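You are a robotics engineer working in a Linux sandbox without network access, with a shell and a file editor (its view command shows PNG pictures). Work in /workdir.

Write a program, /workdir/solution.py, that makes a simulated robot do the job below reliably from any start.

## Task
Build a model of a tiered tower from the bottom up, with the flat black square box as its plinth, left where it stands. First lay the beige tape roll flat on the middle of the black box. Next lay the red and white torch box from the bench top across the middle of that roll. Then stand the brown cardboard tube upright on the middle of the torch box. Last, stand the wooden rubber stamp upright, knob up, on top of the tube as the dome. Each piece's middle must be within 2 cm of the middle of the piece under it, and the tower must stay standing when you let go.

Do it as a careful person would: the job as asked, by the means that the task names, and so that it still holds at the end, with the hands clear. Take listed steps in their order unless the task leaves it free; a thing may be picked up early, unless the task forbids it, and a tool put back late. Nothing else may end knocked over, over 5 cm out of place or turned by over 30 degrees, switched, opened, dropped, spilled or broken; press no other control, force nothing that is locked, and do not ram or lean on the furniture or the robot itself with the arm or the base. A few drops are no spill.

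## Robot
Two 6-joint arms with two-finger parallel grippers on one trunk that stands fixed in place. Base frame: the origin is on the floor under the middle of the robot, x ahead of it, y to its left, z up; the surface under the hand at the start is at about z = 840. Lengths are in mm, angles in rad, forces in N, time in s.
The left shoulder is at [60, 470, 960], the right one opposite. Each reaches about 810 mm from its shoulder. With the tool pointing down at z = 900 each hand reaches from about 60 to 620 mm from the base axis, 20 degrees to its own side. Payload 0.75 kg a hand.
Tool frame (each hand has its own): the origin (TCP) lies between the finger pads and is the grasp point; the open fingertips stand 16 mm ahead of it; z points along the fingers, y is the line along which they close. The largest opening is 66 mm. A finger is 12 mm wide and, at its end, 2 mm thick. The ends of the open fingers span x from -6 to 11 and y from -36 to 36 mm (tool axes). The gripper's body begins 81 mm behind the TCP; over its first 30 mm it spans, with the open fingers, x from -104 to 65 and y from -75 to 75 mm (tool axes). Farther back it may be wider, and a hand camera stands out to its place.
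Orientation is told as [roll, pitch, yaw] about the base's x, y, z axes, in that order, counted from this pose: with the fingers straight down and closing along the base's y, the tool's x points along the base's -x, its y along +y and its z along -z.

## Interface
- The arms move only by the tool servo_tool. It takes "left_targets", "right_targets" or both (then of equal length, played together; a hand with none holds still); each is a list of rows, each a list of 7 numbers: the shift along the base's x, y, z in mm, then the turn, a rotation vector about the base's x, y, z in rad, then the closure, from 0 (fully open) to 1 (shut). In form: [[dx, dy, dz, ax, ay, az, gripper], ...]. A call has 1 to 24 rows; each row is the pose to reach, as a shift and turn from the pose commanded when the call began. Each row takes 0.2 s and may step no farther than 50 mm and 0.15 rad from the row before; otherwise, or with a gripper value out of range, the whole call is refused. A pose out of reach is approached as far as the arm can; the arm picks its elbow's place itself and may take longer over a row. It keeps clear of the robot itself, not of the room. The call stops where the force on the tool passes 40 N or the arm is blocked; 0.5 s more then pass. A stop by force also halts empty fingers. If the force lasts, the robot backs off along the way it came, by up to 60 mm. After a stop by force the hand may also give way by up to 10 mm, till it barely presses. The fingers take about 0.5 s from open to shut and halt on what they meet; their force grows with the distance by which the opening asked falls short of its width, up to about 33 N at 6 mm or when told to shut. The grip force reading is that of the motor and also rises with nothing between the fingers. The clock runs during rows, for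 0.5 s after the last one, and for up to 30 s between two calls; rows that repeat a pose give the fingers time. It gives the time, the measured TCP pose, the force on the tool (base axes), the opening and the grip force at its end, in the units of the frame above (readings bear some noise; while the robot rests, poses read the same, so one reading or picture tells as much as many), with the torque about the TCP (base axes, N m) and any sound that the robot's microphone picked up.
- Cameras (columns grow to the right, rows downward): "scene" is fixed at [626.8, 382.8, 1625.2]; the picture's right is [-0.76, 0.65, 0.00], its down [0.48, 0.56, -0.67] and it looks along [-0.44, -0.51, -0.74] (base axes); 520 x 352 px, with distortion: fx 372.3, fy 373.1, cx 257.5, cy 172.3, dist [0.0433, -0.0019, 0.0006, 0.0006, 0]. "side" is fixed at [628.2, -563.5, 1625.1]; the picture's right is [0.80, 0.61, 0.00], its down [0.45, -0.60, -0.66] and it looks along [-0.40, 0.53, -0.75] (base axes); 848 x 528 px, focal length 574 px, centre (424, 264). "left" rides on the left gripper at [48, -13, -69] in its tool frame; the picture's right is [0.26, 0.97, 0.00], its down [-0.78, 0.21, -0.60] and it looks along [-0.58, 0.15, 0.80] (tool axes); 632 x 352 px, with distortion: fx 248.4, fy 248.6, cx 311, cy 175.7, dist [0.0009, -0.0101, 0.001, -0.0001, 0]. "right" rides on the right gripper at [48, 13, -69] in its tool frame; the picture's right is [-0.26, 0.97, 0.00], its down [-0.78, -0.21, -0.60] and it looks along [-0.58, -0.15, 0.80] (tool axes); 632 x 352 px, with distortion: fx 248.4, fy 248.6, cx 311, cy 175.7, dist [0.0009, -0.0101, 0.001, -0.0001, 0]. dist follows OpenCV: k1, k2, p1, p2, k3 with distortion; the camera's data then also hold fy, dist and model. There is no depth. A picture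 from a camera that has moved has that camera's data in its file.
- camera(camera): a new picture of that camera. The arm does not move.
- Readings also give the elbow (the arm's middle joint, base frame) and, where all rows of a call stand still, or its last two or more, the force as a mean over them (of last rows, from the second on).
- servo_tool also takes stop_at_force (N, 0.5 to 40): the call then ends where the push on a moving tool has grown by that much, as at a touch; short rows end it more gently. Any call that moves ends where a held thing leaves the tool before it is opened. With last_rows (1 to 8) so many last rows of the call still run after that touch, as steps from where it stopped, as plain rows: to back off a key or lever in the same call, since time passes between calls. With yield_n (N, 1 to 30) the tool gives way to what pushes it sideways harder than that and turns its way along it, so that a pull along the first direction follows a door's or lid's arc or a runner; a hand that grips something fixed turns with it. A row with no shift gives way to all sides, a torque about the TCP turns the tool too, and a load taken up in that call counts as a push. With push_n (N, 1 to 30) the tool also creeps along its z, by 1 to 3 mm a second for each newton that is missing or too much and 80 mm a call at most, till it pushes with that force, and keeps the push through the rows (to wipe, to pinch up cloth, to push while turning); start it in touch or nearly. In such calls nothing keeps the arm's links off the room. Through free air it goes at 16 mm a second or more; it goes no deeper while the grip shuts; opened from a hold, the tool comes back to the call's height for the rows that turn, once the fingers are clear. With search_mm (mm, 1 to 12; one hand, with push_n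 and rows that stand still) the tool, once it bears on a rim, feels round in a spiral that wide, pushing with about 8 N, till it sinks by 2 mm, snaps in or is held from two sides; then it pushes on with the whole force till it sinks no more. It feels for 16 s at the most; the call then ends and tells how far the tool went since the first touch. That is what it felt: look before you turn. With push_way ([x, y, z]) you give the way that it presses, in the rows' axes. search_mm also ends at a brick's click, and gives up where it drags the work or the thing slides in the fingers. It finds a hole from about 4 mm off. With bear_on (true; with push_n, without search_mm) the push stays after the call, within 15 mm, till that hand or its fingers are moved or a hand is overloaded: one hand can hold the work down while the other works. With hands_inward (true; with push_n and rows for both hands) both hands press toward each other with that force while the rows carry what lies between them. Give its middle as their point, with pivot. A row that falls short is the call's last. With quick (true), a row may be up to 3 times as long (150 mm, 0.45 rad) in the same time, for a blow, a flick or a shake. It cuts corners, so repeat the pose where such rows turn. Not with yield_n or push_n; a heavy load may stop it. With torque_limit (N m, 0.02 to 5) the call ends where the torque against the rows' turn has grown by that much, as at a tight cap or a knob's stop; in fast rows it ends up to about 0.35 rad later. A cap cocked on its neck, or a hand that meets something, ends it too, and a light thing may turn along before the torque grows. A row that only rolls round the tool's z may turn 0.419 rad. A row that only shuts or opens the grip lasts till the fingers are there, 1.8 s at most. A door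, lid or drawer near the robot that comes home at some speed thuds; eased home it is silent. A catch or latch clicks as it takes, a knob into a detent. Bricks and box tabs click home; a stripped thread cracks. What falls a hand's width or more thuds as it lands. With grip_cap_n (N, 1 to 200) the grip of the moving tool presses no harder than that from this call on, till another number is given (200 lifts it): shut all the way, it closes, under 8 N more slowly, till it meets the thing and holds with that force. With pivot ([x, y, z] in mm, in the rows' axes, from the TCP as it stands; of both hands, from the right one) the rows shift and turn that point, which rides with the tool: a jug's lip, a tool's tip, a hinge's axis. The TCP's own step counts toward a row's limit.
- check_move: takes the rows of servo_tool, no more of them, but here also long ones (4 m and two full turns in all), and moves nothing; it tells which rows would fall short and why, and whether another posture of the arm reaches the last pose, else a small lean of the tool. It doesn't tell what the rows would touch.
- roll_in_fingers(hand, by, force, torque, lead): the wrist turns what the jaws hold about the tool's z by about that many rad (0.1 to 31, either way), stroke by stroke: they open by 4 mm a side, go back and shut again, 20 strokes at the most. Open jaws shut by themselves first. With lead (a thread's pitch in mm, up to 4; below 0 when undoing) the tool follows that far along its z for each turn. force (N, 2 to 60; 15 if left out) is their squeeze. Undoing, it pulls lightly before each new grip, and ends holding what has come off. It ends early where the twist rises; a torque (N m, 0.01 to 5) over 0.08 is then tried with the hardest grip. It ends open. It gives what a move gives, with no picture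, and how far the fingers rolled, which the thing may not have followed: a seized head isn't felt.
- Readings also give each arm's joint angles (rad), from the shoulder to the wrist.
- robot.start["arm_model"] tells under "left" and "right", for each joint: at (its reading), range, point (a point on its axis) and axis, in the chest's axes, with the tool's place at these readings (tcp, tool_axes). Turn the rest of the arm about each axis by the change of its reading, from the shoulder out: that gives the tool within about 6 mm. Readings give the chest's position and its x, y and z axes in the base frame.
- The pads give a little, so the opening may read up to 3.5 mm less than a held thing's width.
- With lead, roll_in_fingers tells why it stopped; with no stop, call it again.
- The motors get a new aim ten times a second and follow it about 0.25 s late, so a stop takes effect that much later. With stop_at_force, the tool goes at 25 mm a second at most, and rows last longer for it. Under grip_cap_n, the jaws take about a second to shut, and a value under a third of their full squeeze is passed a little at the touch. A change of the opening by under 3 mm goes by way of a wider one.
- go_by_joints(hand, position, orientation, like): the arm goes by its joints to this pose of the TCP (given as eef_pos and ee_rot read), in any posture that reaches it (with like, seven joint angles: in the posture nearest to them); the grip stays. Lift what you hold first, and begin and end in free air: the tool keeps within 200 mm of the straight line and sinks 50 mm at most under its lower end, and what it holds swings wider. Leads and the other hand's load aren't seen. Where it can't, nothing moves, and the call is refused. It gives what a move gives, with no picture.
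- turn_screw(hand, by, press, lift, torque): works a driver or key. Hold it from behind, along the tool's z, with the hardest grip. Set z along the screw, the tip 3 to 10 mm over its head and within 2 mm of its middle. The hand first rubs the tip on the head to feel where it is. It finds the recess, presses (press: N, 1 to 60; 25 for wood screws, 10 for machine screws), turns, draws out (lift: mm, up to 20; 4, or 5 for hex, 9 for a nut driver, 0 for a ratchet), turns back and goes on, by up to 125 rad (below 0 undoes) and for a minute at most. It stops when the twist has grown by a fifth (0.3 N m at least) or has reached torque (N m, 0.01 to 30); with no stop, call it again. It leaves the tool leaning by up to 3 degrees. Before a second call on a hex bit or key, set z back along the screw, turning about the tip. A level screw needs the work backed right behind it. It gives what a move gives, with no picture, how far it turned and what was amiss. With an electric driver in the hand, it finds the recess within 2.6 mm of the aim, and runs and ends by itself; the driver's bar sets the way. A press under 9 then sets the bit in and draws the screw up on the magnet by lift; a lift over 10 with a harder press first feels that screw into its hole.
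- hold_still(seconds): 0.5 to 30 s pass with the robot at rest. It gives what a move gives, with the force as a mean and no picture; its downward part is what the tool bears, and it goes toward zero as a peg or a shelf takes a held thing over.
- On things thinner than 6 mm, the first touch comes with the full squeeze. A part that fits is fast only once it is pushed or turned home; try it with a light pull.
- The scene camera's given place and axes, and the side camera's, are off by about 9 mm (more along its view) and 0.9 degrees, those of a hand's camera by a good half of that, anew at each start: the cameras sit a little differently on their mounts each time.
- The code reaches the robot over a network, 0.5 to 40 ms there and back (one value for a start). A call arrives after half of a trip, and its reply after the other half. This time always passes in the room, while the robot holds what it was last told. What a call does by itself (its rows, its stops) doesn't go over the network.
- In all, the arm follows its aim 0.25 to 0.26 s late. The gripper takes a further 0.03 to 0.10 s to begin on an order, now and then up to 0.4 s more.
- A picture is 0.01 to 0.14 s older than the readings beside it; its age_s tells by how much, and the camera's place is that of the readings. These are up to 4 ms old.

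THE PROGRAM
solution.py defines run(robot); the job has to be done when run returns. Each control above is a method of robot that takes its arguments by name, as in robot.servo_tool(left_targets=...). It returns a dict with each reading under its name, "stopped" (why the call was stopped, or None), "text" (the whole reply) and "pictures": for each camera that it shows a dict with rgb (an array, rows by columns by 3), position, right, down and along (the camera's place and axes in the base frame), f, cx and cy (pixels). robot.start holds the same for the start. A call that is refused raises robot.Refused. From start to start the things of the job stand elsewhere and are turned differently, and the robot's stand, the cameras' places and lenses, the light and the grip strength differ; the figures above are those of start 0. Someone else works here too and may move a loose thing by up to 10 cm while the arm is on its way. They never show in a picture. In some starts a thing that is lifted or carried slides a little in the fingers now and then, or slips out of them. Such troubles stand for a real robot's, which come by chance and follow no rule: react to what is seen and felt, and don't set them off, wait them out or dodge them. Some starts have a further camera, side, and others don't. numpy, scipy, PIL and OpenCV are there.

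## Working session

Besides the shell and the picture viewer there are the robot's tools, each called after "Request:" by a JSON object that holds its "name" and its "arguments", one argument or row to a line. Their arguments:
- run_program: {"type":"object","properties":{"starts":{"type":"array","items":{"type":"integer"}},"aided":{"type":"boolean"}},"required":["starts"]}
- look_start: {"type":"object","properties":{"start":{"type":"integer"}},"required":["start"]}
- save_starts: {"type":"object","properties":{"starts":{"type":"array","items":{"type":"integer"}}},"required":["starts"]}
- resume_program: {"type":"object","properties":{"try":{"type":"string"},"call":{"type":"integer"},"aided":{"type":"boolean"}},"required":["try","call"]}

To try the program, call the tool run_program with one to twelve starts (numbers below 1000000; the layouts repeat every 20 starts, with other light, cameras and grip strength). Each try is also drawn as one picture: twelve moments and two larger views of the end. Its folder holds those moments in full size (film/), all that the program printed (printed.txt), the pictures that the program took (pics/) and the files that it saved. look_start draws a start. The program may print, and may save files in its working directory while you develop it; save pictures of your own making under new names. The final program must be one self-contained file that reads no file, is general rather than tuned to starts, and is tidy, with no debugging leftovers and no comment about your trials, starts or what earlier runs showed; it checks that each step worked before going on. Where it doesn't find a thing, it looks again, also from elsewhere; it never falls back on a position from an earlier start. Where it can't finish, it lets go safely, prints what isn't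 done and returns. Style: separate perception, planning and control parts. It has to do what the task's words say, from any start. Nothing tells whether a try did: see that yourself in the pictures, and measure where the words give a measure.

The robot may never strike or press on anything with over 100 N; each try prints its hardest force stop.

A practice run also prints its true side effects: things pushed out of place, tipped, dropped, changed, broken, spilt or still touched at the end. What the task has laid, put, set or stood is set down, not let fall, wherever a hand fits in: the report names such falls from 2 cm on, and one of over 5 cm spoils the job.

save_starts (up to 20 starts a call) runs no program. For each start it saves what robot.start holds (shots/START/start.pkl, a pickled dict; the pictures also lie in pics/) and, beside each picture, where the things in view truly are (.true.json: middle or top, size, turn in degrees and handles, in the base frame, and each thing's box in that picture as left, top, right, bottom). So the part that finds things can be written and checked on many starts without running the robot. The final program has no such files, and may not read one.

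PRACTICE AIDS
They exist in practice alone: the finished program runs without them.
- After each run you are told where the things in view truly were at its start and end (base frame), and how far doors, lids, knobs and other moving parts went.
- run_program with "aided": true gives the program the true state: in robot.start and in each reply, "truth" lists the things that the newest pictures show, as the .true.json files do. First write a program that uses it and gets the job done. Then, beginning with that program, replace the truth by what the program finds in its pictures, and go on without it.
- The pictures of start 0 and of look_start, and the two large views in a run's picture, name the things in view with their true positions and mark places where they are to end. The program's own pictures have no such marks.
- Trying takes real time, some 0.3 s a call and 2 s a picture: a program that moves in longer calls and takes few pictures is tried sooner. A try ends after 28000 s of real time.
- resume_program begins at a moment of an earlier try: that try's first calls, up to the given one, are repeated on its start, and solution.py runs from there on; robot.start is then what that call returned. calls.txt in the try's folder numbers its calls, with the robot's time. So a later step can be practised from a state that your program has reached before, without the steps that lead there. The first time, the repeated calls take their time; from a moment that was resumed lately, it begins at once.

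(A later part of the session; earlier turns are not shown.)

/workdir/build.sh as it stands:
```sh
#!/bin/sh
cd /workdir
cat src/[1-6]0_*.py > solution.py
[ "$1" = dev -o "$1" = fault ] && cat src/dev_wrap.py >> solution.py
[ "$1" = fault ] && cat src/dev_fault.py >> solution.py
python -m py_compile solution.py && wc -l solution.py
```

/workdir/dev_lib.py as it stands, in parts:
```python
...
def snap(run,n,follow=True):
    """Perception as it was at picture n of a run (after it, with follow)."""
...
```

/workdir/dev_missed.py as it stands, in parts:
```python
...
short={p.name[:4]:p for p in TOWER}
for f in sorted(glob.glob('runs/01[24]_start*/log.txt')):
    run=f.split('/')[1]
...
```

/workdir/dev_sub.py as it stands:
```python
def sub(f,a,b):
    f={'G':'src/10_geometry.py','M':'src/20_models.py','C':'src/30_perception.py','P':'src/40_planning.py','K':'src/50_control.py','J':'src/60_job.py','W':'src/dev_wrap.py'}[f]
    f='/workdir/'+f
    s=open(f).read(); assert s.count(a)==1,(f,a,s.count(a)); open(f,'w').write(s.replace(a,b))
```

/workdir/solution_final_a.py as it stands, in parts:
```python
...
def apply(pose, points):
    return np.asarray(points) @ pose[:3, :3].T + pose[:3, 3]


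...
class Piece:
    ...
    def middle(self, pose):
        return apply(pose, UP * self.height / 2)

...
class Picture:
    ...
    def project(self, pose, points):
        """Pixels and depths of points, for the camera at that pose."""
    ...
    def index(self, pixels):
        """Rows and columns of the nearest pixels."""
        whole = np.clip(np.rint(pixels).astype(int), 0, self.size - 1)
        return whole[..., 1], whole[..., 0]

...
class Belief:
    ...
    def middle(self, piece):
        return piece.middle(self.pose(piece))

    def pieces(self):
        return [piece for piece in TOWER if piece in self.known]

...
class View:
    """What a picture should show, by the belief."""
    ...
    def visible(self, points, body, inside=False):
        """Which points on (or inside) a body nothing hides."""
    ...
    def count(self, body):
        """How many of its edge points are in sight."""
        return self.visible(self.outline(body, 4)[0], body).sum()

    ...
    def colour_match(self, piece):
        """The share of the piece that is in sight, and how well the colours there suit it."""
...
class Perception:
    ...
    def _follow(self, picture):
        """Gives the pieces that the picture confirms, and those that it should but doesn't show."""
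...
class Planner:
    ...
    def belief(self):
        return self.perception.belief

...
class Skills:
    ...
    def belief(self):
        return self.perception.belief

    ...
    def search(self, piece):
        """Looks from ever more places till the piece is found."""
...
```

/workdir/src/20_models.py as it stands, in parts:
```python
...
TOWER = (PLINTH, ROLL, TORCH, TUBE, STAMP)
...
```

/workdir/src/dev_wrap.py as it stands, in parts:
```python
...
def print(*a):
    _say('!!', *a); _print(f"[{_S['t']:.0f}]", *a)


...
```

```bash
cd /workdir && export OMP_NUM_THREADS=1 && grep -n "colours\|STAMP = \|TUBE = " -A1 src/20_models.py | head -60; cat > dev_tmp.py <<'E'
from dev_lib import *
import re
short={p.name[:4]:p for p in TOWER}
out={p:[] for p in TOWER}
for f in sorted(glob.glob('runs/01[24]_start*/log.txt')):
    run=f.split('/')[1]
    for line in open(f):
        m=re.search(r'\] (\d+)_(left|right) ok:(\S*) (MISSED:rubb)?',line)
        if not m: continue
        n=int(m[1])
        per,pic,tr=snap(run,n,False)
        pic.bench_colour=per.bench_colours[pic.camera]
        if pic.bench_colour is None: continue
        v=View(per.belief,pic)
        for k in [x for x in m[3].split(',') if x]+(['rubb'] if m[4] else []):
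            p=short[k]
            if p not in per.belief.known or p in per.belief.loose: continue
            sh,c=v.colour_match(p)
            if sh<0.3: continue
            pts=apply(v.poses[p],p.body);seen=v.visible(pts,p,inside=True);px,_=pic.project(v.camera,pts[seen])
            r,g,b=(cv2.GaussianBlur(pic.rgb,(0,0),.8)+2)[pic.index(px)].T;br,bg,_=pic.bench_colour+2
            out[p].append((float(c),run,n,float(np.median(np.log(g/r*br/bg))),float(np.median(b/np.sqrt(r*g))),float(np.median(np.log(g/bg)))))
for p in TOWER:
    o=sorted(out[p]);print(p.name,len(o),np.percentile([x[0] for x in o],[0,1,5,25,50]))
    for x in o[:6]: print('   ',x[1],x[2],np.round([x[0],*x[3:]],2))
E
timeout 570 python dev_tmp.py
```

```text
27:    colours: list          # ranges of (hue, paleness, lightness), see Picture.likeness
28-    symmetry: int          # it looks the same so many times in a turn about z; 0 if round
--
64:    colours=[((0.18, 0.6), (0.5, 1.05), (-4, -0.3))])
65-ROLL = Piece(
--
68:    colours=[((0.18, 0.55), (0.58, 1.0), (-0.45, 1.2))],
69-    hold=Hold({(0, side, z): cost for side in (-45, 45) for z, cost in ((27, 0), (32, 1), (36, 4))},
--
75:    colours=[((-3, -0.25), (0.05, 0.85), (-2.2, 0.3)),      # red
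76-             ((-0.3, 0.08), (0.66, 0.9), (0.1, 0.9)),       # red in the glare of a lamp
--
82:TUBE = Piece(
83-    "cardboard tube", [Ring(16.5, 13.1, 104)], height=104, symmetry=0,
--
85:    colours=[((-0.15, 0.24), (0.4, 0.75), (-1.1, 0.5))],
86-    hold=Hold({(0, 0, 62): 0, (0, 0, 78): 4},
--
89:STAMP = Piece(
90-    "rubber stamp",
--
96:    colours=[((-0.02, 0.32), (0.42, 0.75), (-0.5, 0.9))],
97-    hold=Hold({(0, 0, 60): 0},
black box 832 [0.44 0.67 0.8  0.95 1.  ]
    014_start330 3 [ 0.44  0.06  0.31 -0.7 ]
    014_start330 26 [ 0.53  0.43  0.79 -0.23]
    012_start306 3 [ 0.55  0.31  0.6  -0.58]
    014_start335 3 [ 0.6   0.4   0.74 -0.75]
    014_start325 2 [ 0.62  0.42  0.77 -0.55]
    012_start302 3 [ 0.62  0.39  0.82 -0.63]
tape roll 846 [0.22 0.53 0.81 0.93 1.  ]
    012_start307 9 [0.22 0.02 0.28 0.07]
    014_start335 2 [ 0.29  0.01  0.29 -0.04]
    012_start304 3 [0.32 0.03 0.27 0.04]
    014_start342 2 [0.33 0.02 0.33 0.08]
    014_start324 2 [0.45 0.11 0.46 0.07]
    014_start325 2 [ 0.46  0.19  0.55 -0.08]
torch box 654 [0.17 0.39 0.58 0.76 0.86]
    014_start335 3 [0.17 0.01 0.21 0.02]
    012_start300 4 [ 0.21  0.36  0.86 -0.16]
    012_start309 55 [0.25 0.29 0.84 0.1 ]
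    014_start329 56 [ 0.27  0.31  0.86 -0.04]
    012_start309 54 [ 0.31 -0.1   0.68 -0.38]
    012_start310 4 [0.38 0.05 0.54 0.16]
cardboard tube 718 [0.   0.53 0.8  0.95 0.99]
    012_start306 3 [ 0.   -0.01  0.07 -0.02]
    014_start325 2 [ 0.02 -0.    0.17 -0.09]
    014_start335 2 [0.36 0.02 0.24 0.02]
    012_start302 3 [ 0.42  0.02  0.3  -0.14]
    014_start324 2 [0.47 0.04 0.34 0.05]
    014_start326 2 [ 0.5   0.15  0.56 -0.06]
rubber stamp 720 [0.1  0.28 0.55 0.83 0.95]
    014_start332 3 [ 0.1  -0.03  0.12 -0.02]
    014_start342 3 [ 0.1  -0.02  0.16 -0.45]
    014_start330 3 [0.19 0.   0.17 0.03]
    012_start302 4 [ 0.23  0.1   0.29 -0.19]
    014_start326 54 [ 0.26  0.1   0.35 -0.34]
    014_start326 70 [ 0.26  0.08  0.35 -0.43]
```

```bash
cd /workdir && export OMP_NUM_THREADS=1 && cp -r src src_bak_ctx7 && python - <<'E'
from dev_sub import sub
sub('C','''    PLAIN_SIGHT = 35        # edge points
''','''    PLAIN_SIGHT, CLOSE_UP = 35, 120     # edge points
''')
sub('C','''            if enough and colour > 0.3 and score > best_score:
''','''            unmistakable = support >= self.FAIR and match.count[piece] >= self.CLOSE_UP
            if enough and colour > (0.1 if unmistakable else 0.3) and score > best_score:
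''')
E
./build.sh && cat > dev_tmp.py <<'E'
from dev_lib import *
import re
short={p.name[:4]:p for p in TOWER}
for f in sorted(glob.glob('runs/01[24]_start*/log.txt')):
    run=f.split('/')[1]
    for line in open(f):
        m=re.search(r'\] (\d+)_(\w+) ok:(\S*) MISSED:(\S+)',line)
        if not m: continue
        per,pic,tr=snap(run,int(m[1]),False)
        before={p:per.belief.middle(p) for p in per.belief.pieces()}
        ok,missed=per._follow(pic)
        new=[p for p in ok if p.name[:4] in m[4].split(',')]
        print(run,m[1],m[2],'was missed',m[4],'| now confirmed',[(p.name,round(float(norm(per.belief.middle(p)-before[p])),1)) for p in new])
E
timeout 560 python dev_tmp.py
```

```text
2035 solution.py
012_start305 004 right was missed tape | now confirmed []
012_start305 020 left was missed tape | now confirmed []
012_start307 008 left was missed tape | now confirmed []
012_start307 047 left was missed blac | now confirmed []
012_start307 061 right was missed tape | now confirmed []
012_start309 056 right was missed rubb | now confirmed [('rubber stamp', 0.5)]
012_start311 047 right was missed blac | now confirmed []
014_start324 006 left was missed tape | now confirmed []
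014_start326 054 right was missed rubb | now confirmed [('rubber stamp', 0.0)]
014_start326 062 right was missed rubb | now confirmed [('rubber stamp', 1.5)]
014_start326 071 right was missed rubb | now confirmed [('rubber stamp', 5.1)]
014_start327 006 left was missed tape | now confirmed []
014_start327 042 left was missed blac | now confirmed []
014_start329 039 left was missed blac | now confirmed []
014_start330 003 right was missed tape | now confirmed []
014_start331 013 left was missed tape | now confirmed []
014_start331 014 left was missed tape | now confirmed []
014_start331 015 scene was missed rubb | now confirmed []
```

```bash
cd /workdir && cp solution.py solution_final_b.py && md5sum solution.py
```

```text
f1e5022afd9b22f63b791e28e5815c24  solution.py
```

Request:
{"name": "run_program", "arguments": {
  "starts": [343,344,345,346,347,348,349,350,351,352,353,354]
}}

```text
start 343: the program ran to its end; ended at 378 s after 210 calls; force stops 0; side effects: none; picture: runs/015_start343/film.png
truly, at the start (base frame, mm): beige tape roll middle [338.0, 243.0, 864.0], turned -132.0 degrees; flat dark box middle [380.0, 50.0, 865.0], turned -90.0 degrees; torch box middle [341.0, -213.0, 865.0], turned -90.0 degrees; empty label core middle [474.0, 198.0, 892.0], turned -151.0 degrees; rubber stamp middle [472.0, -203.0, 879.0], turned -90.0 degrees; small carton front flap middle [527.0, -335.0, 995.0], turned to 104.0 degrees (shut 0.0, open 110.0); small carton left flap middle [595.0, -243.0, 990.0], turned to 108.0 degrees (shut 0.0, open 110.0); small carton middle [595.0, -335.0, 902.0], turned -90.0 degrees
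truly, at the end (base frame, mm): beige tape roll middle [379.0, 51.0, 914.0], turned -148.0 degrees; flat dark box middle [380.0, 50.0, 865.0], turned -90.0 degrees; torch box middle [377.0, 51.0, 963.0], turned -134.0 degrees; empty label core middle [377.0, 50.0, 1040.0], turned 166.0 degrees; rubber stamp middle [375.0, 52.0, 1131.0], turned -32.0 degrees; small carton front flap middle [527.0, -335.0, 995.0], turned to 104.0 degrees (shut 0.0, open 110.0); small carton right flap middle [595.0, -422.0, 991.0], turned to 98.0 degrees (shut 0.0, open 110.0); small carton left flap middle [595.0, -243.0, 990.0], turned to 108.0 degrees (shut 0.0, open 110.0); small carton back flap middle [662.0, -335.0, 995.0], turned to 102.0 degrees (shut 0.0, open 110.0); small carton middle [595.0, -335.0, 902.0], turned -90.0 degrees
truly, parts that move: small carton front flap turns from 0 (shut) to 110 (open) degrees: 104 at the start, 104 to 104 on the way, 104 at the end; small carton left flap turns from 0 (shut) to 110 (open) degrees: 108 at the start, 108 to 108 on the way, 108 at the end; small carton right flap turns from 0 (shut) to 110 (open) degrees: 98 at the start, 98 to 98 on the way, 98 at the end; small carton back flap turns from 0 (shut) to 110 (open) degrees: 102 at the start, 102 to 102 on the way, 102 at the end; huge carton right flap turns from 0 (shut) to 150 (open) degrees: 241 at the start, 241 to 241 on the way, 241 at the end
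Taking stock: the tape roll is not seen where it should be.
Done: the tower stands.

start 344: the program ran to its end; ended at 291 s after 189 calls; force stops 0; side effects: none; picture: runs/015_start344/film.png
truly, at the start (base frame, mm): beige tape roll middle [393.0, 246.0, 864.0], turned 175.0 degrees; flat dark box middle [464.0, 51.0, 865.0], turned 77.0 degrees; torch box middle [395.0, -226.0, 865.0], turned -90.0 degrees; empty label core middle [530.0, 231.0, 892.0], turned -59.0 degrees; rubber stamp middle [586.0, -130.0, 879.0], turned -90.0 degrees; small carton front flap middle [627.0, -335.0, 995.0], turned to 104.0 degrees (shut 0.0, open 110.0)
truly, at the end (base frame, mm): beige tape roll middle [463.0, 52.0, 914.0], turned 156.0 degrees; flat dark box middle [464.0, 51.0, 865.0], turned 77.0 degrees; torch box middle [462.0, 53.0, 963.0], turned -128.0 degrees; empty label core middle [462.0, 53.0, 1040.0], turned -86.0 degrees; rubber stamp middle [463.0, 51.0, 1131.0], turned -48.0 degrees; small carton front flap middle [627.0, -335.0, 995.0], turned to 104.0 degrees (shut 0.0, open 110.0); small carton right flap middle [695.0, -422.0, 991.0], turned to 98.0 degrees (shut 0.0, open 110.0); small carton left flap middle [695.0, -243.0, 990.0], turned to 108.0 degrees (shut 0.0, open 110.0)
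truly, parts that move: small carton front flap turns from 0 (shut) to 110 (open) degrees: 104 at the start, 104 to 104 on the way, 104 at the end; small carton left flap turns from 0 (shut) to 110 (open) degrees: 108 at the start, 108 to 108 on the way, 108 at the end; small carton right flap turns from 0 (shut) to 110 (open) degrees: 98 at the start, 98 to 98 on the way, 98 at the end; small carton back flap turns from 0 (shut) to 110 (open) degrees: 102 at the start, 102 to 102 on the way, 102 at the end; huge carton right flap turns from 0 (shut) to 150 (open) degrees: 241 at the start, 241 to 241 on the way, 241 at the end
Done: the tower stands.

start 345: the program ran to its end; ended at 296 s after 184 calls; force stops 0; side effects: none; picture: runs/015_start345/film.png
truly, at the start (base frame, mm): beige tape roll middle [354.0, 234.0, 864.0], turned 10.0 degrees; flat dark box middle [429.0, -10.0, 865.0], turned 178.0 degrees; torch box middle [342.0, -266.0, 865.0], turned -90.0 degrees; empty label core middle [516.0, 213.0, 892.0], turned -3.0 degrees; rubber stamp middle [537.0, -235.0, 879.0], turned -90.0 degrees; small carton front flap middle [577.0, -385.0, 995.0], turned to 104.0 degrees (shut 0.0, open 110.0); small carton left flap middle [645.0, -293.0, 990.0], turned to 108.0 degrees (shut 0.0, open 110.0)
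truly, at the end (base frame, mm): beige tape roll middle [429.0, -9.0, 914.0], turned 16.0 degrees; flat dark box middle [429.0, -10.0, 865.0], turned 178.0 degrees; torch box middle [429.0, -10.0, 963.0], turned -153.0 degrees; empty label core middle [430.0, -10.0, 1040.0], turned -45.0 degrees; rubber stamp middle [429.0, -10.0, 1131.0], turned -38.0 degrees; small carton front flap middle [577.0, -385.0, 995.0], turned to 104.0 degrees (shut 0.0, open 110.0); small carton left flap middle [645.0, -293.0, 990.0], turned to 108.0 degrees (shut 0.0, open 110.0); small carton right flap middle [645.0, -472.0, 991.0], turned to 98.0 degrees (shut 0.0, open 110.0); small carton back flap middle [712.0, -385.0, 995.0], turned to 102.0 degrees (shut 0.0, open 110.0); small carton middle [645.0, -385.0, 902.0], turned -90.0 degrees; wide carton front flap middle [494.0, 738.0, 1048.0], turned to 221.2 degrees (shut 0.0, open 150.0)
truly, parts that move: small carton front flap turns from 0 (shut) to 110 (open) degrees: 104 at the start, 104 to 104 on the way, 104 at the end; small carton left flap turns from 0 (shut) to 110 (open) degrees: 108 at the start, 108 to 108 on the way, 108 at the end; small carton right flap turns from 0 (shut) to 110 (open) degrees: 98 at the start, 98 to 98 on the way, 98 at the end; small carton back flap turns from 0 (shut) to 110 (open) degrees: 102 at the start, 102 to 102 on the way, 102 at the end; huge carton right flap turns from 0 (shut) to 150 (open) degrees: 241 at the start, 241 to 241 on the way, 241 at the end; wide carton right flap turns from 0 (shut) to 150 (open) degrees: 226.2 at the start, 226.2 to 226.2 on the way, 226.2 at the end; ochre carton right flap turns from 0 (shut) to 150 (open) degrees: 217.2 at the start, 217.2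 to 217.2 on the way, 217.2 at the end; ctrl key slides from 0 (shut) to 3 (open) mm: -0 at the start, -0 to -0 on the way, -0 at the end
Done: the tower stands.

start 346: the program ran to its end; ended at 312 s after 182 calls; force stops 0; side effects: none; picture: runs/015_start346/film.png
truly, at the start (base frame, mm): beige tape roll middle [418.0, 239.0, 864.0], turned 98.0 degrees; flat dark box middle [442.0, -3.0, 865.0], turned -79.0 degrees; torch box middle [414.0, -324.0, 865.0], turned -90.0 degrees; empty label core middle [506.0, 257.0, 892.0], turned 88.0 degrees; rubber stamp middle [500.0, -298.0, 879.0], turned -90.0 degrees; small carton front flap middle [627.0, -385.0, 995.0], turned to 104.0 degrees (shut 0.0, open 110.0); small carton left flap middle [695.0, -293.0, 990.0], turned to 108.0 degrees (shut 0.0, open 110.0)
truly, at the end (base frame, mm): beige tape roll middle [443.0, -2.0, 914.0], turned 89.0 degrees; flat dark box middle [442.0, -3.0, 865.0], turned -79.0 degrees; torch box middle [446.0, -3.0, 963.0], turned -130.0 degrees; empty label core middle [446.0, -2.0, 1040.0], turned 31.0 degrees; rubber stamp middle [445.0, -3.0, 1131.0], turned -39.0 degrees; small carton front flap middle [627.0, -385.0, 995.0], turned to 104.0 degrees (shut 0.0, open 110.0); small carton left flap middle [695.0, -293.0, 990.0], turned to 108.0 degrees (shut 0.0, open 110.0); small carton right flap middle [695.0, -472.0, 991.0], turned to 98.0 degrees (shut 0.0, open 110.0)
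truly, parts that move: small carton front flap turns from 0 (shut) to 110 (open) degrees: 104 at the start, 104 to 104 on the way, 104 at the end; small carton left flap turns from 0 (shut) to 110 (open) degrees: 108 at the start, 108 to 108 on the way, 108 at the end; small carton right flap turns from 0 (shut) to 110 (open) degrees: 98 at the start, 98 to 98 on the way, 98 at the end; small carton back flap turns from 0 (shut) to 110 (open) degrees: 102 at the start, 102 to 102 on the way, 102 at the end; huge carton right flap turns from 0 (shut) to 150 (open) degrees: 241 at the start, 241 to 241 on the way, 241 at the end; wide carton right flap turns from 0 (shut) to 150 (open) degrees: 226.2 at the start, 226.2 to 226.2 on the way, 226.2 at the end
Done: the tower stands.

start 347: the program ran to its end; ended at 317 s after 194 calls; force stops 0; side effects: none; picture: runs/015_start347/film.png
truly, at the start (base frame, mm): beige tape roll middle [349.0, 213.0, 864.0], turned 67.0 degrees; flat dark box middle [430.0, 0.0, 865.0], turned -90.0 degrees; torch box middle [392.0, -308.0, 865.0], turned -90.0 degrees; empty label core middle [495.0, 151.0, 892.0], turned 180.0 degrees; rubber stamp middle [403.0, -156.0, 879.0], turned -90.0 degrees; small carton front flap middle [577.0, -385.0, 995.0], turned to 104.0 degrees (shut 0.0, open 110.0); small carton left flap middle [645.0, -293.0, 990.0], turned to 108.0 degrees (shut 0.0, open 110.0)
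truly, at the end (base frame, mm): beige tape roll middle [430.0, 1.0, 914.0], turned 24.0 degrees; flat dark box middle [430.0, 0.0, 865.0], turned -90.0 degrees; torch box middle [430.0, 0.0, 963.0], turned -128.0 degrees; empty label core middle [430.0, 0.0, 1040.0], turned 143.0 degrees; rubber stamp middle [430.0, -2.0, 1131.0], turned -112.0 degrees; small carton front flap middle [577.0, -385.0, 995.0], turned to 104.0 degrees (shut 0.0, open 110.0); small carton left flap middle [645.0, -293.0, 990.0], turned to 108.0 degrees (shut 0.0, open 110.0); small carton right flap middle [645.0, -472.0, 991.0], turned to 98.0 degrees (shut 0.0, open 110.0); small carton back flap middle [712.0, -385.0, 995.0], turned to 102.0 degrees (shut 0.0, open 110.0); small carton middle [645.0, -385.0, 902.0], turned -90.0 degrees
truly, parts that move: small carton front flap turns from 0 (shut) to 110 (open) degrees: 104 at the start, 104 to 104 on the way, 104 at the end; small carton left flap turns from 0 (shut) to 110 (open) degrees: 108 at the start, 108 to 108 on the way, 108 at the end; small carton right flap turns from 0 (shut) to 110 (open) degrees: 98 at the start, 98 to 98 on the way, 98 at the end; small carton back flap turns from 0 (shut) to 110 (open) degrees: 102 at the start, 102 to 102 on the way, 102 at the end; huge carton right flap turns from 0 (shut) to 150 (open) degrees: 241 at the start, 241 to 241 on the way, 241 at the end
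Done: the tower stands.

start 348: the program ran to its end; ended at 345 s after 193 calls; force stops 0; side effects: none; picture: runs/015_start348/film.png
truly, at the start (base frame, mm): beige tape roll middle [380.0, 223.0, 864.0], turned 179.0 degrees; flat dark box middle [430.0, 0.0, 865.0], turned -90.0 degrees; torch box middle [318.0, -243.0, 865.0], turned -90.0 degrees; empty label core middle [492.0, 192.0, 892.0], turned 13.0 degrees; rubber stamp middle [502.0, -207.0, 879.0], turned -90.0 degrees; small carton front flap middle [577.0, -385.0, 995.0], turned to 104.0 degrees (shut 0.0, open 110.0); small carton left flap middle [645.0, -293.0, 990.0], turned to 108.0 degrees (shut 0.0, open 110.0)
truly, at the end (base frame, mm): beige tape roll middle [429.0, 0.0, 914.0], turned 157.0 degrees; flat dark box middle [430.0, 0.0, 865.0], turned -90.0 degrees; torch box middle [427.0, 1.0, 963.0], turned -129.0 degrees; empty label core middle [425.0, 1.0, 1040.0], turned -37.0 degrees; rubber stamp middle [423.0, 1.0, 1131.0], turned -39.0 degrees; small carton front flap middle [577.0, -385.0, 995.0], turned to 104.0 degrees (shut 0.0, open 110.0); small carton left flap middle [645.0, -293.0, 990.0], turned to 108.0 degrees (shut 0.0, open 110.0); small carton right flap middle [645.0, -472.0, 991.0], turned to 98.0 degrees (shut 0.0, open 110.0); small carton back flap middle [712.0, -385.0, 995.0], turned to 102.0 degrees (shut 0.0, open 110.0); small carton middle [645.0, -385.0, 902.0], turned -90.0 degrees
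truly, parts that move: small carton front flap turns from 0 (shut) to 110 (open) degrees: 104 at the start, 104 to 104 on the way, 104 at the end; small carton left flap turns from 0 (shut) to 110 (open) degrees: 108 at the start, 108 to 108 on the way, 108 at the end; small carton right flap turns from 0 (shut) to 110 (open) degrees: 98 at the start, 98 to 98 on the way, 98 at the end; small carton back flap turns from 0 (shut) to 110 (open) degrees: 102 at the start, 102 to 102 on the way, 102 at the end; huge carton right flap turns from 0 (shut) to 150 (open) degrees: 241 at the start, 241 to 241 on the way, 241 at the end; wide carton right flap turns from 0 (shut) to 150 (open) degrees: 226.2 at the start, 226.2 to 226.2 on the way, 226.2 at the end
Taking stock: the tape roll has moved.
Done: the tower stands.

start 349: the program ran to its end; ended at 363 s after 203 calls; force stops 0; side effects: none; picture: runs/015_start349/film.png
truly, at the start (base frame, mm): beige tape roll middle [368.0, 249.0, 864.0], turned 9.0 degrees; flat dark box middle [380.0, 50.0, 865.0], turned -90.0 degrees; torch box middle [282.0, -193.0, 865.0], turned -90.0 degrees; empty label core middle [488.0, 195.0, 892.0], turned -73.0 degrees; rubber stamp middle [393.0, -112.0, 879.0], turned -90.0 degrees; small carton left flap middle [595.0, -243.0, 990.0], turned to 108.0 degrees (shut 0.0, open 110.0); small carton front flap middle [527.0, -335.0, 995.0], turned to 104.0 degrees (shut 0.0, open 110.0)
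truly, at the end (base frame, mm): beige tape roll middle [381.0, 50.0, 914.0], turned -14.0 degrees; flat dark box middle [380.0, 50.0, 865.0], turned -90.0 degrees; torch box middle [380.0, 49.0, 963.0], turned -109.0 degrees; empty label core middle [380.0, 48.0, 1040.0], turned -104.0 degrees; rubber stamp middle [377.0, 50.0, 1131.0], turned -105.0 degrees; small carton front flap middle [527.0, -335.0, 995.0], turned to 104.0 degrees (shut 0.0, open 110.0); small carton right flap middle [595.0, -422.0, 991.0], turned to 98.0 degrees (shut 0.0, open 110.0); small carton left flap middle [595.0, -243.0, 990.0], turned to 108.0 degrees (shut 0.0, open 110.0); small carton back flap middle [662.0, -335.0, 995.0], turned to 102.0 degrees (shut 0.0, open 110.0); small carton middle [595.0, -335.0, 902.0], turned -90.0 degrees
truly, parts that move: small carton left flap turns from 0 (shut) to 110 (open) degrees: 108 at the start, 108 to 108 on the way, 108 at the end; small carton front flap turns from 0 (shut) to 110 (open) degrees: 104 at the start, 104 to 104 on the way, 104 at the end; small carton right flap turns from 0 (shut) to 110 (open) degrees: 98 at the start, 98 to 98 on the way, 98 at the end; small carton back flap turns from 0 (shut) to 110 (open) degrees: 102 at the start, 102 to 102 on the way, 102 at the end; huge carton right flap turns from 0 (shut) to 150 (open) degrees: 241 at the start, 241 to 241 on the way, 241 at the end; wide carton right flap turns from 0 (shut) to 150 (open) degrees: 226.2 at the start, 226.2 to 226.2 on the way, 226.2 at the end
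Taking stock: the tape roll has moved.
Done: the tower stands.

start 350: the program ran to its end; ended at 382 s after 214 calls; force stops 0; side effects: none; picture: runs/015_start350/film.png
truly, at the start (base frame, mm): beige tape roll middle [363.0, 236.0, 864.0], turned 69.0 degrees; flat dark box middle [430.0, 0.0, 865.0], turned -90.0 degrees; torch box middle [351.0, -304.0, 865.0], turned -90.0 degrees; empty label core middle [504.0, 197.0, 892.0], turned -75.0 degrees; rubber stamp middle [464.0, -151.0, 879.0], turned -90.0 degrees; small carton front flap middle [577.0, -385.0, 995.0], turned to 104.0 degrees (shut 0.0, open 110.0); small carton left flap middle [645.0, -293.0, 990.0], turned to 108.0 degrees (shut 0.0, open 110.0)
truly, at the end (base frame, mm): beige tape roll middle [432.0, 0.0, 914.0], turned 71.0 degrees; flat dark box middle [430.0, 0.0, 865.0], turned -90.0 degrees; torch box middle [433.0, -3.0, 963.0], turned -128.0 degrees; empty label core middle [435.0, -2.0, 1040.0], turned -121.0 degrees; rubber stamp middle [434.0, -2.0, 1131.0], turned -95.0 degrees; small carton front flap middle [577.0, -385.0, 995.0], turned to 104.0 degrees (shut 0.0, open 110.0); small carton left flap middle [645.0, -293.0, 990.0], turned to 108.0 degrees (shut 0.0, open 110.0); small carton right flap middle [645.0, -472.0, 991.0], turned to 98.0 degrees (shut 0.0, open 110.0); small carton back flap middle [712.0, -385.0, 995.0], turned to 102.0 degrees (shut 0.0, open 110.0); small carton middle [645.0, -385.0, 902.0], turned -90.0 degrees; wide carton front flap middle [494.0, 738.0, 1048.0], turned to 221.2 degrees (shut 0.0, open 150.0)
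truly, parts that move: small carton front flap turns from 0 (shut) to 110 (open) degrees: 104 at the start, 104 to 104 on the way, 104 at the end; small carton left flap turns from 0 (shut) to 110 (open) degrees: 108 at the start, 108 to 108 on the way, 108 at the end; small carton back flap turns from 0 (shut) to 110 (open) degrees: 102 at the start, 102 to 102 on the way, 102 at the end; small carton right flap turns from 0 (shut) to 110 (open) degrees: 98 at the start, 98 to 98 on the way, 98 at the end; huge carton right flap turns from 0 (shut) to 150 (open) degrees: 241 at the start, 241 to 241 on the way, 241 at the end; wide carton right flap turns from 0 (shut) to 150 (open) degrees: 226.2 at the start, 226.2 to 226.2 on the way, 226.2 at the end; wide carton front flap turns from 0 (shut) to 150 (open) degrees: 221.2 at the start, 221.2 to 221.2 on the way, 221.2 at the end
Taking stock: the left hand was stopped: stopped in row 6 (left hand): the held thing left the tool; the commanded pose is now the measured one.
Done: the tower stands.

start 351: the program ran to its end; ended at 386 s after 191 calls; force stops 0; side effects: none; picture: runs/015_start351/film.png
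truly, at the start (base frame, mm): beige tape roll middle [359.0, 378.0, 864.0], turned -179.0 degrees; flat dark box middle [346.0, 153.0, 865.0], turned 10.0 degrees; torch box middle [299.0, -141.0, 865.0], turned -90.0 degrees; empty label core middle [487.0, 400.0, 892.0], turned -117.0 degrees; rubber stamp middle [462.0, -42.0, 879.0], turned -90.0 degrees; small carton front flap middle [527.0, -235.0, 995.0], turned to 104.0 degrees (shut 0.0, open 110.0); small carton right flap middle [595.0, -322.0, 991.0], turned to 98.0 degrees (shut 0.0, open 110.0); barcode scanner middle [585.0, -582.0, 871.0], turned -2.0 degrees; scanner trigger middle [594.0, -559.0, 871.0], slid to -0.0 (shut 0.0, open 4.0); medium carton left flap middle [665.0, -697.0, 1041.0], turned to 132.0 degrees (shut 0.0, open 132.0)
truly, at the end (base frame, mm): beige tape roll middle [346.0, 153.0, 914.0], turned 146.0 degrees; flat dark box middle [346.0, 153.0, 865.0], turned 10.0 degrees; torch box middle [345.0, 151.0, 963.0], turned -35.0 degrees; empty label core middle [344.0, 152.0, 1040.0], turned -173.0 degrees; rubber stamp middle [343.0, 152.0, 1131.0], turned -123.0 degrees; small carton front flap middle [527.0, -235.0, 995.0], turned to 104.0 degrees (shut 0.0, open 110.0); small carton right flap middle [595.0, -322.0, 991.0], turned to 98.0 degrees (shut 0.0, open 110.0); small carton left flap middle [595.0, -143.0, 990.0], turned to 108.0 degrees (shut 0.0, open 110.0); small carton back flap middle [662.0, -235.0, 995.0], turned to 102.0 degrees (shut 0.0, open 110.0); small carton middle [595.0, -235.0, 902.0], turned -90.0 degrees
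truly, parts that move: small carton front flap turns from 0 (shut) to 110 (open) degrees: 104 at the start, 104 to 104 on the way, 104 at the end; small carton right flap turns from 0 (shut) to 110 (open) degrees: 98 at the start, 98 to 98 on the way, 98 at the end; scanner trigger slides from 0 (shut) to 4 (open) mm: -0 at the start, -0 to -0 on the way, -0 at the end; medium carton left flap turns from 0 (shut) to 132 (open) degrees: 132 at the start, 132 to 132 on the way, 132 at the end; small carton left flap turns from 0 (shut) to 110 (open) degrees: 108 at the start, 108 to 108 on the way, 108 at the end; huge carton right flap turns from 0 (shut) to 150 (open) degrees: 241 at the start, 241 to 241 on the way, 241 at the end; small carton back flap turns from 0 (shut) to 110 (open) degrees: 102 at the start, 102 to 102 on the way, 102 at the end; wide carton right flap turns from 0 (shut) to 150 (open) degrees: 226.2 at the start, 226.2 to 226.2 on the way, 226.2 at the end
Done: the tower stands.

start 352: the program ran to its end; ended at 426 s after 230 calls; force stops 0; side effects: none; picture: runs/015_start352/film.png
truly, at the start (base frame, mm): beige tape roll middle [358.0, 199.0, 864.0], turned -24.0 degrees; flat dark box middle [430.0, 0.0, 865.0], turned -90.0 degrees; torch box middle [406.0, -217.0, 865.0], turned -90.0 degrees; empty label core middle [467.0, 142.0, 892.0], turned 79.0 degrees; rubber stamp middle [468.0, -243.0, 879.0], turned -90.0 degrees; small carton front flap middle [577.0, -385.0, 995.0], turned to 104.0 degrees (shut 0.0, open 110.0); small carton left flap middle [645.0, -293.0, 990.0], turned to 108.0 degrees (shut 0.0, open 110.0)
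truly, at the end (base frame, mm): beige tape roll middle [433.0, 0.0, 914.0], turned -51.0 degrees; flat dark box middle [430.0, 0.0, 865.0], turned -90.0 degrees; torch box middle [431.0, -2.0, 963.0], turned 27.0 degrees; empty label core middle [432.0, -1.0, 1040.0], turned 34.0 degrees; rubber stamp middle [430.0, -2.0, 1131.0], turned -39.0 degrees; small carton front flap middle [577.0, -385.0, 995.0], turned to 104.0 degrees (shut 0.0, open 110.0); small carton left flap middle [645.0, -293.0, 990.0], turned to 108.0 degrees (shut 0.0, open 110.0); small carton right flap middle [645.0, -472.0, 991.0], turned to 98.0 degrees (shut 0.0, open 110.0); small carton back flap middle [712.0, -385.0, 995.0], turned to 102.0 degrees (shut 0.0, open 110.0); small carton middle [645.0, -385.0, 902.0], turned -90.0 degrees
truly, parts that move: small carton front flap turns from 0 (shut) to 110 (open) degrees: 104 at the start, 104 to 104 on the way, 104 at the end; small carton left flap turns from 0 (shut) to 110 (open) degrees: 108 at the start, 108 to 108 on the way, 108 at the end; small carton right flap turns from 0 (shut) to 110 (open) degrees: 98 at the start, 98 to 98 on the way, 98 at the end; small carton back flap turns from 0 (shut) to 110 (open) degrees: 102 at the start, 102 to 102 on the way, 102 at the end
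Taking stock: the torch box has slipped out.
Taking stock: the right hand was stopped: stopped in row 1 (right hand): the held thing left the tool; the commanded pose is now the measured one.
Done: the tower stands.

start 353: the program ran to its end; ended at 297 s after 180 calls; force stops 0; side effects: none; picture: runs/015_start353/film.png
truly, at the start (base frame, mm): beige tape roll middle [339.0, 154.0, 864.0], turned 125.0 degrees; flat dark box middle [410.0, -89.0, 865.0], turned 3.0 degrees; torch box middle [344.0, -379.0, 865.0], turned -90.0 degrees; empty label core middle [486.0, 83.0, 892.0], turned 113.0 degrees; rubber stamp middle [467.0, -300.0, 879.0], turned -90.0 degrees; small carton front flap middle [527.0, -435.0, 995.0], turned to 104.0 degrees (shut 0.0, open 110.0); small carton left flap middle [595.0, -343.0, 990.0], turned to 108.0 degrees (shut 0.0, open 110.0)
truly, at the end (base frame, mm): beige tape roll middle [410.0, -88.0, 914.0], turned 98.0 degrees; flat dark box middle [410.0, -89.0, 865.0], turned 3.0 degrees; torch box middle [409.0, -88.0, 963.0], turned -145.0 degrees; empty label core middle [408.0, -86.0, 1040.0], turned 67.0 degrees; rubber stamp middle [407.0, -87.0, 1131.0], turned -42.0 degrees; small carton front flap middle [527.0, -435.0, 995.0], turned to 104.0 degrees (shut 0.0, open 110.0); small carton left flap middle [595.0, -343.0, 990.0], turned to 108.0 degrees (shut 0.0, open 110.0); small carton right flap middle [595.0, -522.0, 991.0], turned to 98.0 degrees (shut 0.0, open 110.0); large carton front flap middle [495.0, 690.0, 1143.0], turned to 213.3 degrees (shut 0.0, open 150.0); wide carton front flap middle [444.0, 688.0, 1048.0], turned to 221.2 degrees (shut 0.0, open 150.0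); ochre carton front flap middle [467.0, 696.0, 1104.0], turned to 218.2 degrees (shut 0.0, open 150.0); small carton back flap middle [662.0, -435.0, 995.0], turned to 102.0 degrees (shut 0.0, open 110.0); tall carton front flap middle [525.0, 689.0, 1183.0], turned to 211.3 degrees (shut 0.0, open 150.0); small carton middle [595.0, -435.0, 902.0], turned -90.0 degrees; huge carton front flap middle [431.0, 702.0, 981.0], turned to 236.0 degrees (shut 0.0, open 150.0)
truly, parts that move: small carton front flap turns from 0 (shut) to 110 (open) degrees: 104 at the start, 104 to 104 on the way, 104 at the end; small carton left flap turns from 0 (shut) to 110 (open) degrees: 108 at the start, 108 to 108 on the way, 108 at the end; small carton right flap turns from 0 (shut) to 110 (open) degrees: 98 at the start, 98 to 98 on the way, 98 at the end; small carton back flap turns from 0 (shut) to 110 (open) degrees: 102 at the start, 102 to 102 on the way, 102 at the end; huge carton right flap turns from 0 (shut) to 150 (open) degrees: 241 at the start, 241 to 241 on the way, 241 at the end; wide carton front flap turns from 0 (shut) to 150 (open) degrees: 221.2 at the start, 221.2 to 221.2 on the way, 221.2 at the end; ochre carton front flap turns from 0 (shut) to 150 (open) degrees: 218.2 at the start, 218.2 to 218.2 on the way, 218.2 at the end; huge carton front flap turns from 0 (shut) to 150 (open) degrees: 236 at the start, 236 to 236 on the way, 236 at the end
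Done: the tower stands.

start 354: the program ran to its end; ended at 297 s after 182 calls; force stops 0; side effects: none; picture: runs/015_start354/film.png
truly, at the start (base frame, mm): beige tape roll middle [420.0, 272.0, 864.0], turned -97.0 degrees; flat dark box middle [430.0, 50.0, 865.0], turned -90.0 degrees; torch box middle [374.0, -255.0, 865.0], turned -90.0 degrees; empty label core middle [548.0, 201.0, 892.0], turned -52.0 degrees; rubber stamp middle [436.0, -227.0, 879.0], turned -90.0 degrees; small carton front flap middle [577.0, -335.0, 995.0], turned to 104.0 degrees (shut 0.0, open 110.0); small carton left flap middle [645.0, -243.0, 990.0], turned to 108.0 degrees (shut 0.0, open 110.0)
truly, at the end (base frame, mm): beige tape roll middle [430.0, 51.0, 914.0], turned -123.0 degrees; flat dark box middle [430.0, 50.0, 865.0], turned -90.0 degrees; torch box middle [427.0, 52.0, 963.0], turned -126.0 degrees; empty label core middle [428.0, 54.0, 1040.0], turned -89.0 degrees; rubber stamp middle [425.0, 54.0, 1131.0], turned -35.0 degrees; small carton front flap middle [577.0, -335.0, 995.0], turned to 104.0 degrees (shut 0.0, open 110.0); small carton right flap middle [645.0, -422.0, 991.0], turned to 98.0 degrees (shut 0.0, open 110.0); small carton left flap middle [645.0, -243.0, 990.0], turned to 108.0 degrees (shut 0.0, open 110.0); small carton back flap middle [712.0, -335.0, 995.0], turned to 102.0 degrees (shut 0.0, open 110.0); small carton middle [645.0, -335.0, 902.0], turned -90.0 degrees
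truly, parts that move: small carton front flap turns from 0 (shut) to 110 (open) degrees: 104 at the start, 104 to 104 on the way, 104 at the end; small carton left flap turns from 0 (shut) to 110 (open) degrees: 108 at the start, 108 to 108 on the way, 108 at the end; small carton right flap turns from 0 (shut) to 110 (open) degrees: 98 at the start, 98 to 98 on the way, 98 at the end; small carton back flap turns from 0 (shut) to 110 (open) degrees: 102 at the start, 102 to 102 on the way, 102 at the end; huge carton right flap turns from 0 (shut) to 150 (open) degrees: 241 at the start, 241 to 241 on the way, 241 at the end; wide carton right flap turns from 0 (shut) to 150 (open) degrees: 226.2 at the start, 226.2 to 226.2 on the way, 226.2 at the end
Done: the tower stands.
```

```bash
cd /workdir && grep -n -i "stop\|left the" runs/015_start350/calls.txt runs/015_start352/calls.txt | cut -c1-300 | head; head -5 runs/015_start352/calls.txt | cut -c1-250
```

```text
1 34.1 s servo_tool
2 35.1 s hold_still
3 35.1 s camera
4 39.7 s servo_tool
5 40.7 s hold_still
```

View /workdir/runs/015_start352/film.png

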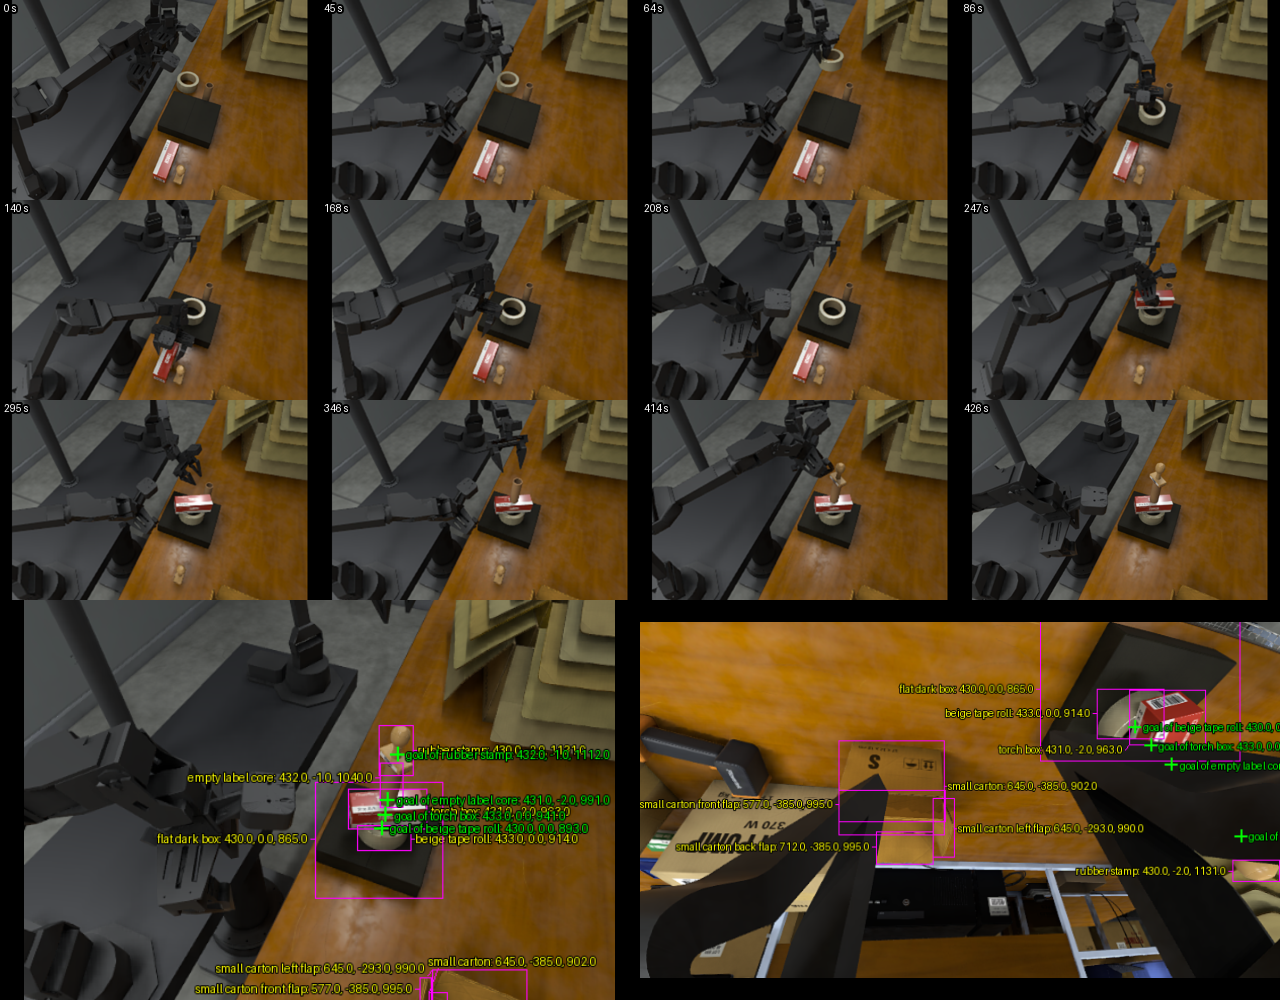

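View /workdir/runs/015_start350/film.png

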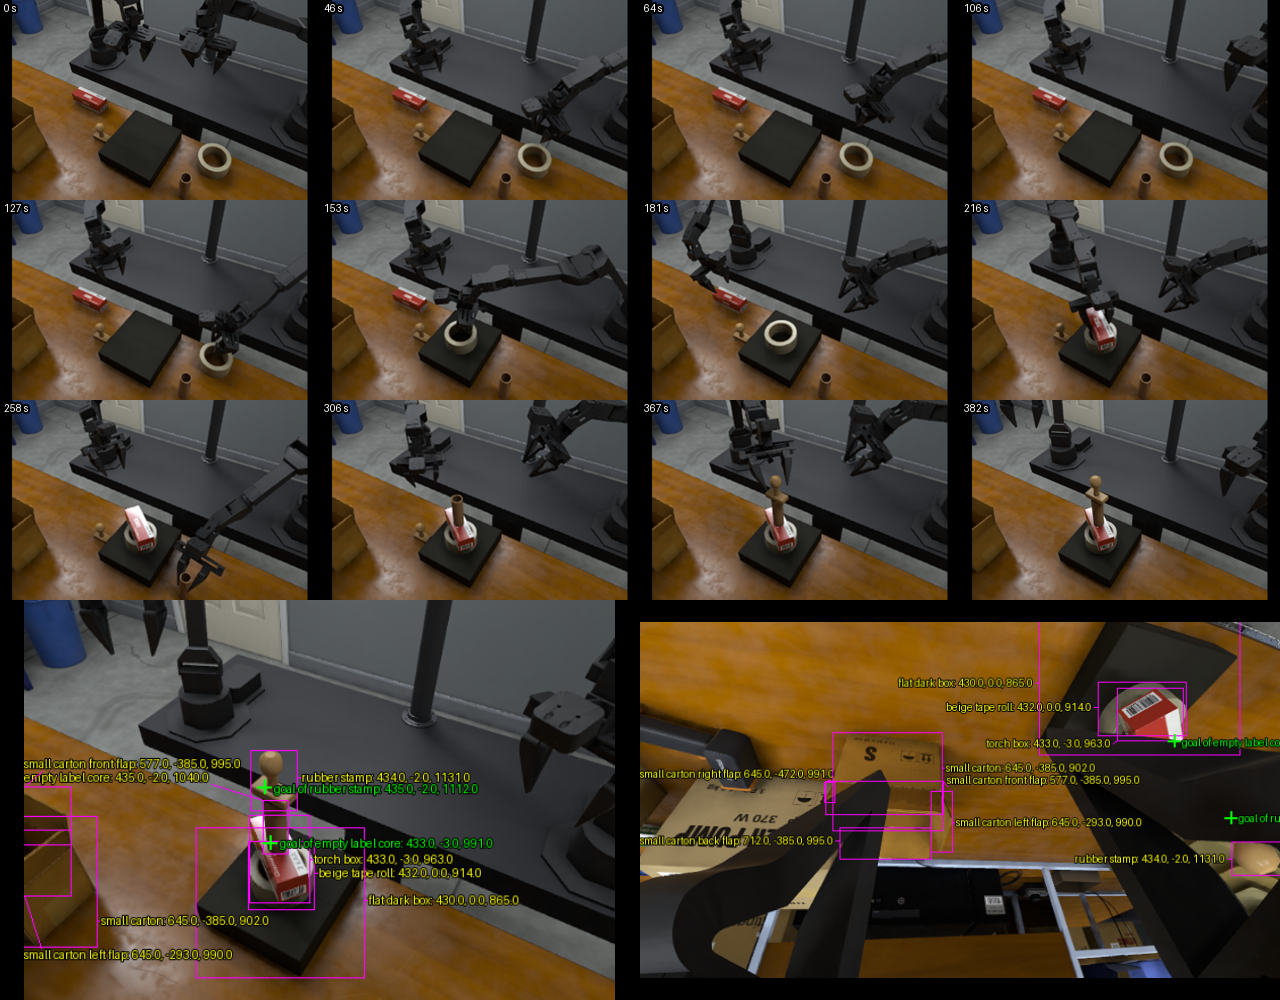

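```bash
cd /workdir && awk '$2>138 && $2<250' runs/015_start352/calls.txt | tr '\n' ';' | cut -c1-2500; echo; ls runs/015_start352/pics | grep png | tr '\n' ' ' | cut -c1-1800; cat runs/015_start352/pics/$(ls runs/015_start352/pics | grep json | sed -n 25p) | head -c 600
```

```text
62 139.9 s servo_tool;63 140.9 s hold_still;64 140.9 s camera;65 143.1 s servo_tool;66 144.1 s hold_still;67 144.1 s camera;68 146.1 s servo_tool;69 147.1 s hold_still;70 147.2 s camera;71 149.7 s servo_tool;72 151.7 s servo_tool;73 152.8 s hold_still;74 152.8 s camera;75 154.8 s hold_still;76 155.6 s servo_tool;77 156.6 s hold_still;78 159.3 s servo_tool;79 160.5 s servo_tool;80 164.1 s servo_tool;81 167.8 s servo_tool;82 173.1 s servo_tool;83 174.0 s servo_tool;84 175.1 s hold_still;85 175.1 s camera;86 175.1 s camera;87 175.2 s camera;88 175.2 s camera;89 208.3 s servo_tool;90 209.4 s hold_still;91 209.4 s camera;92 212.7 s servo_tool;93 213.7 s hold_still;94 213.8 s camera;95 221.6 s servo_tool;96 222.6 s servo_tool;97 224.3 s servo_tool;98 225.3 s hold_still;99 225.3 s camera;100 227.1 s servo_tool;101 228.2 s hold_still;102 228.2 s camera;103 229.8 s servo_tool;104 230.9 s hold_still;105 230.9 s camera;106 232.6 s servo_tool;107 233.6 s hold_still;108 233.6 s camera;109 235.4 s servo_tool;110 237.0 s servo_tool;111 238.0 s hold_still;112 238.0 s camera;113 242.7 s servo_tool;114 247.2 s servo_tool;115 248.3 s hold_still;116 248.3 s camera;117 248.3 s camera;

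000_left.png 000_right.png 000_scene.png 000_side.png 004_right.png 008_left.png 013_left.png 016_left.png 020_left.png 023_left.png 028_left.png 034_right.png 035_left.png 039_right.png 040_left.png 044_right.png 045_left.png 048_right.png 049_left.png 055_right.png 056_left.png 060_left.png 063_right.png 069_right.png 072_right.png 076_right.png 079_right.png 082_right.png 087_right.png 100_scene.png 101_side.png 102_left.png 103_right.png 107_left.png 110_right.png 116_right.png 119_right.png 122_right.png 126_right.png 130_right.png 135_left.png 136_right.png 139_left.png 140_right.png 143_left.png 144_right.png 149_left.png 150_right.png 155_right.png 158_left.png 164_left.png 167_left.png 170_left.png 173_left.png 178_left.png 184_right.png 185_left.png 188_right.png 189_left.png 192_right.png 193_left.png 199_right.png 200_left.png 203_left.png 206_right.png 211_right.png 214_right.png 217_right.png 220_right.png 224_right.png 230_left.png 231_right.png 234_left.png 235_right.png 238_left.png 239_right.png 245_left.png 246_right.png 249_scene.png 250_side.png 251_left.png 252_right.png 255_scene.png 256_side.png 257_left.png 258_right.png 
{"position": [426.9, -122.3, 950.0], "right": [0.9559, -0.266, 0.1242], "down": [-0.2126, -0.3357, 0.9177], "along": [-0.2025, -0.9036, -0.3774], "f": 248.4, "cx": 311.0, "cy": 175.7, "fy": 248.6, "dist": [0.0009, -0.0101, 0.001, -0.0001, 0], "model": "radial", "age_s": 0.046}
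```

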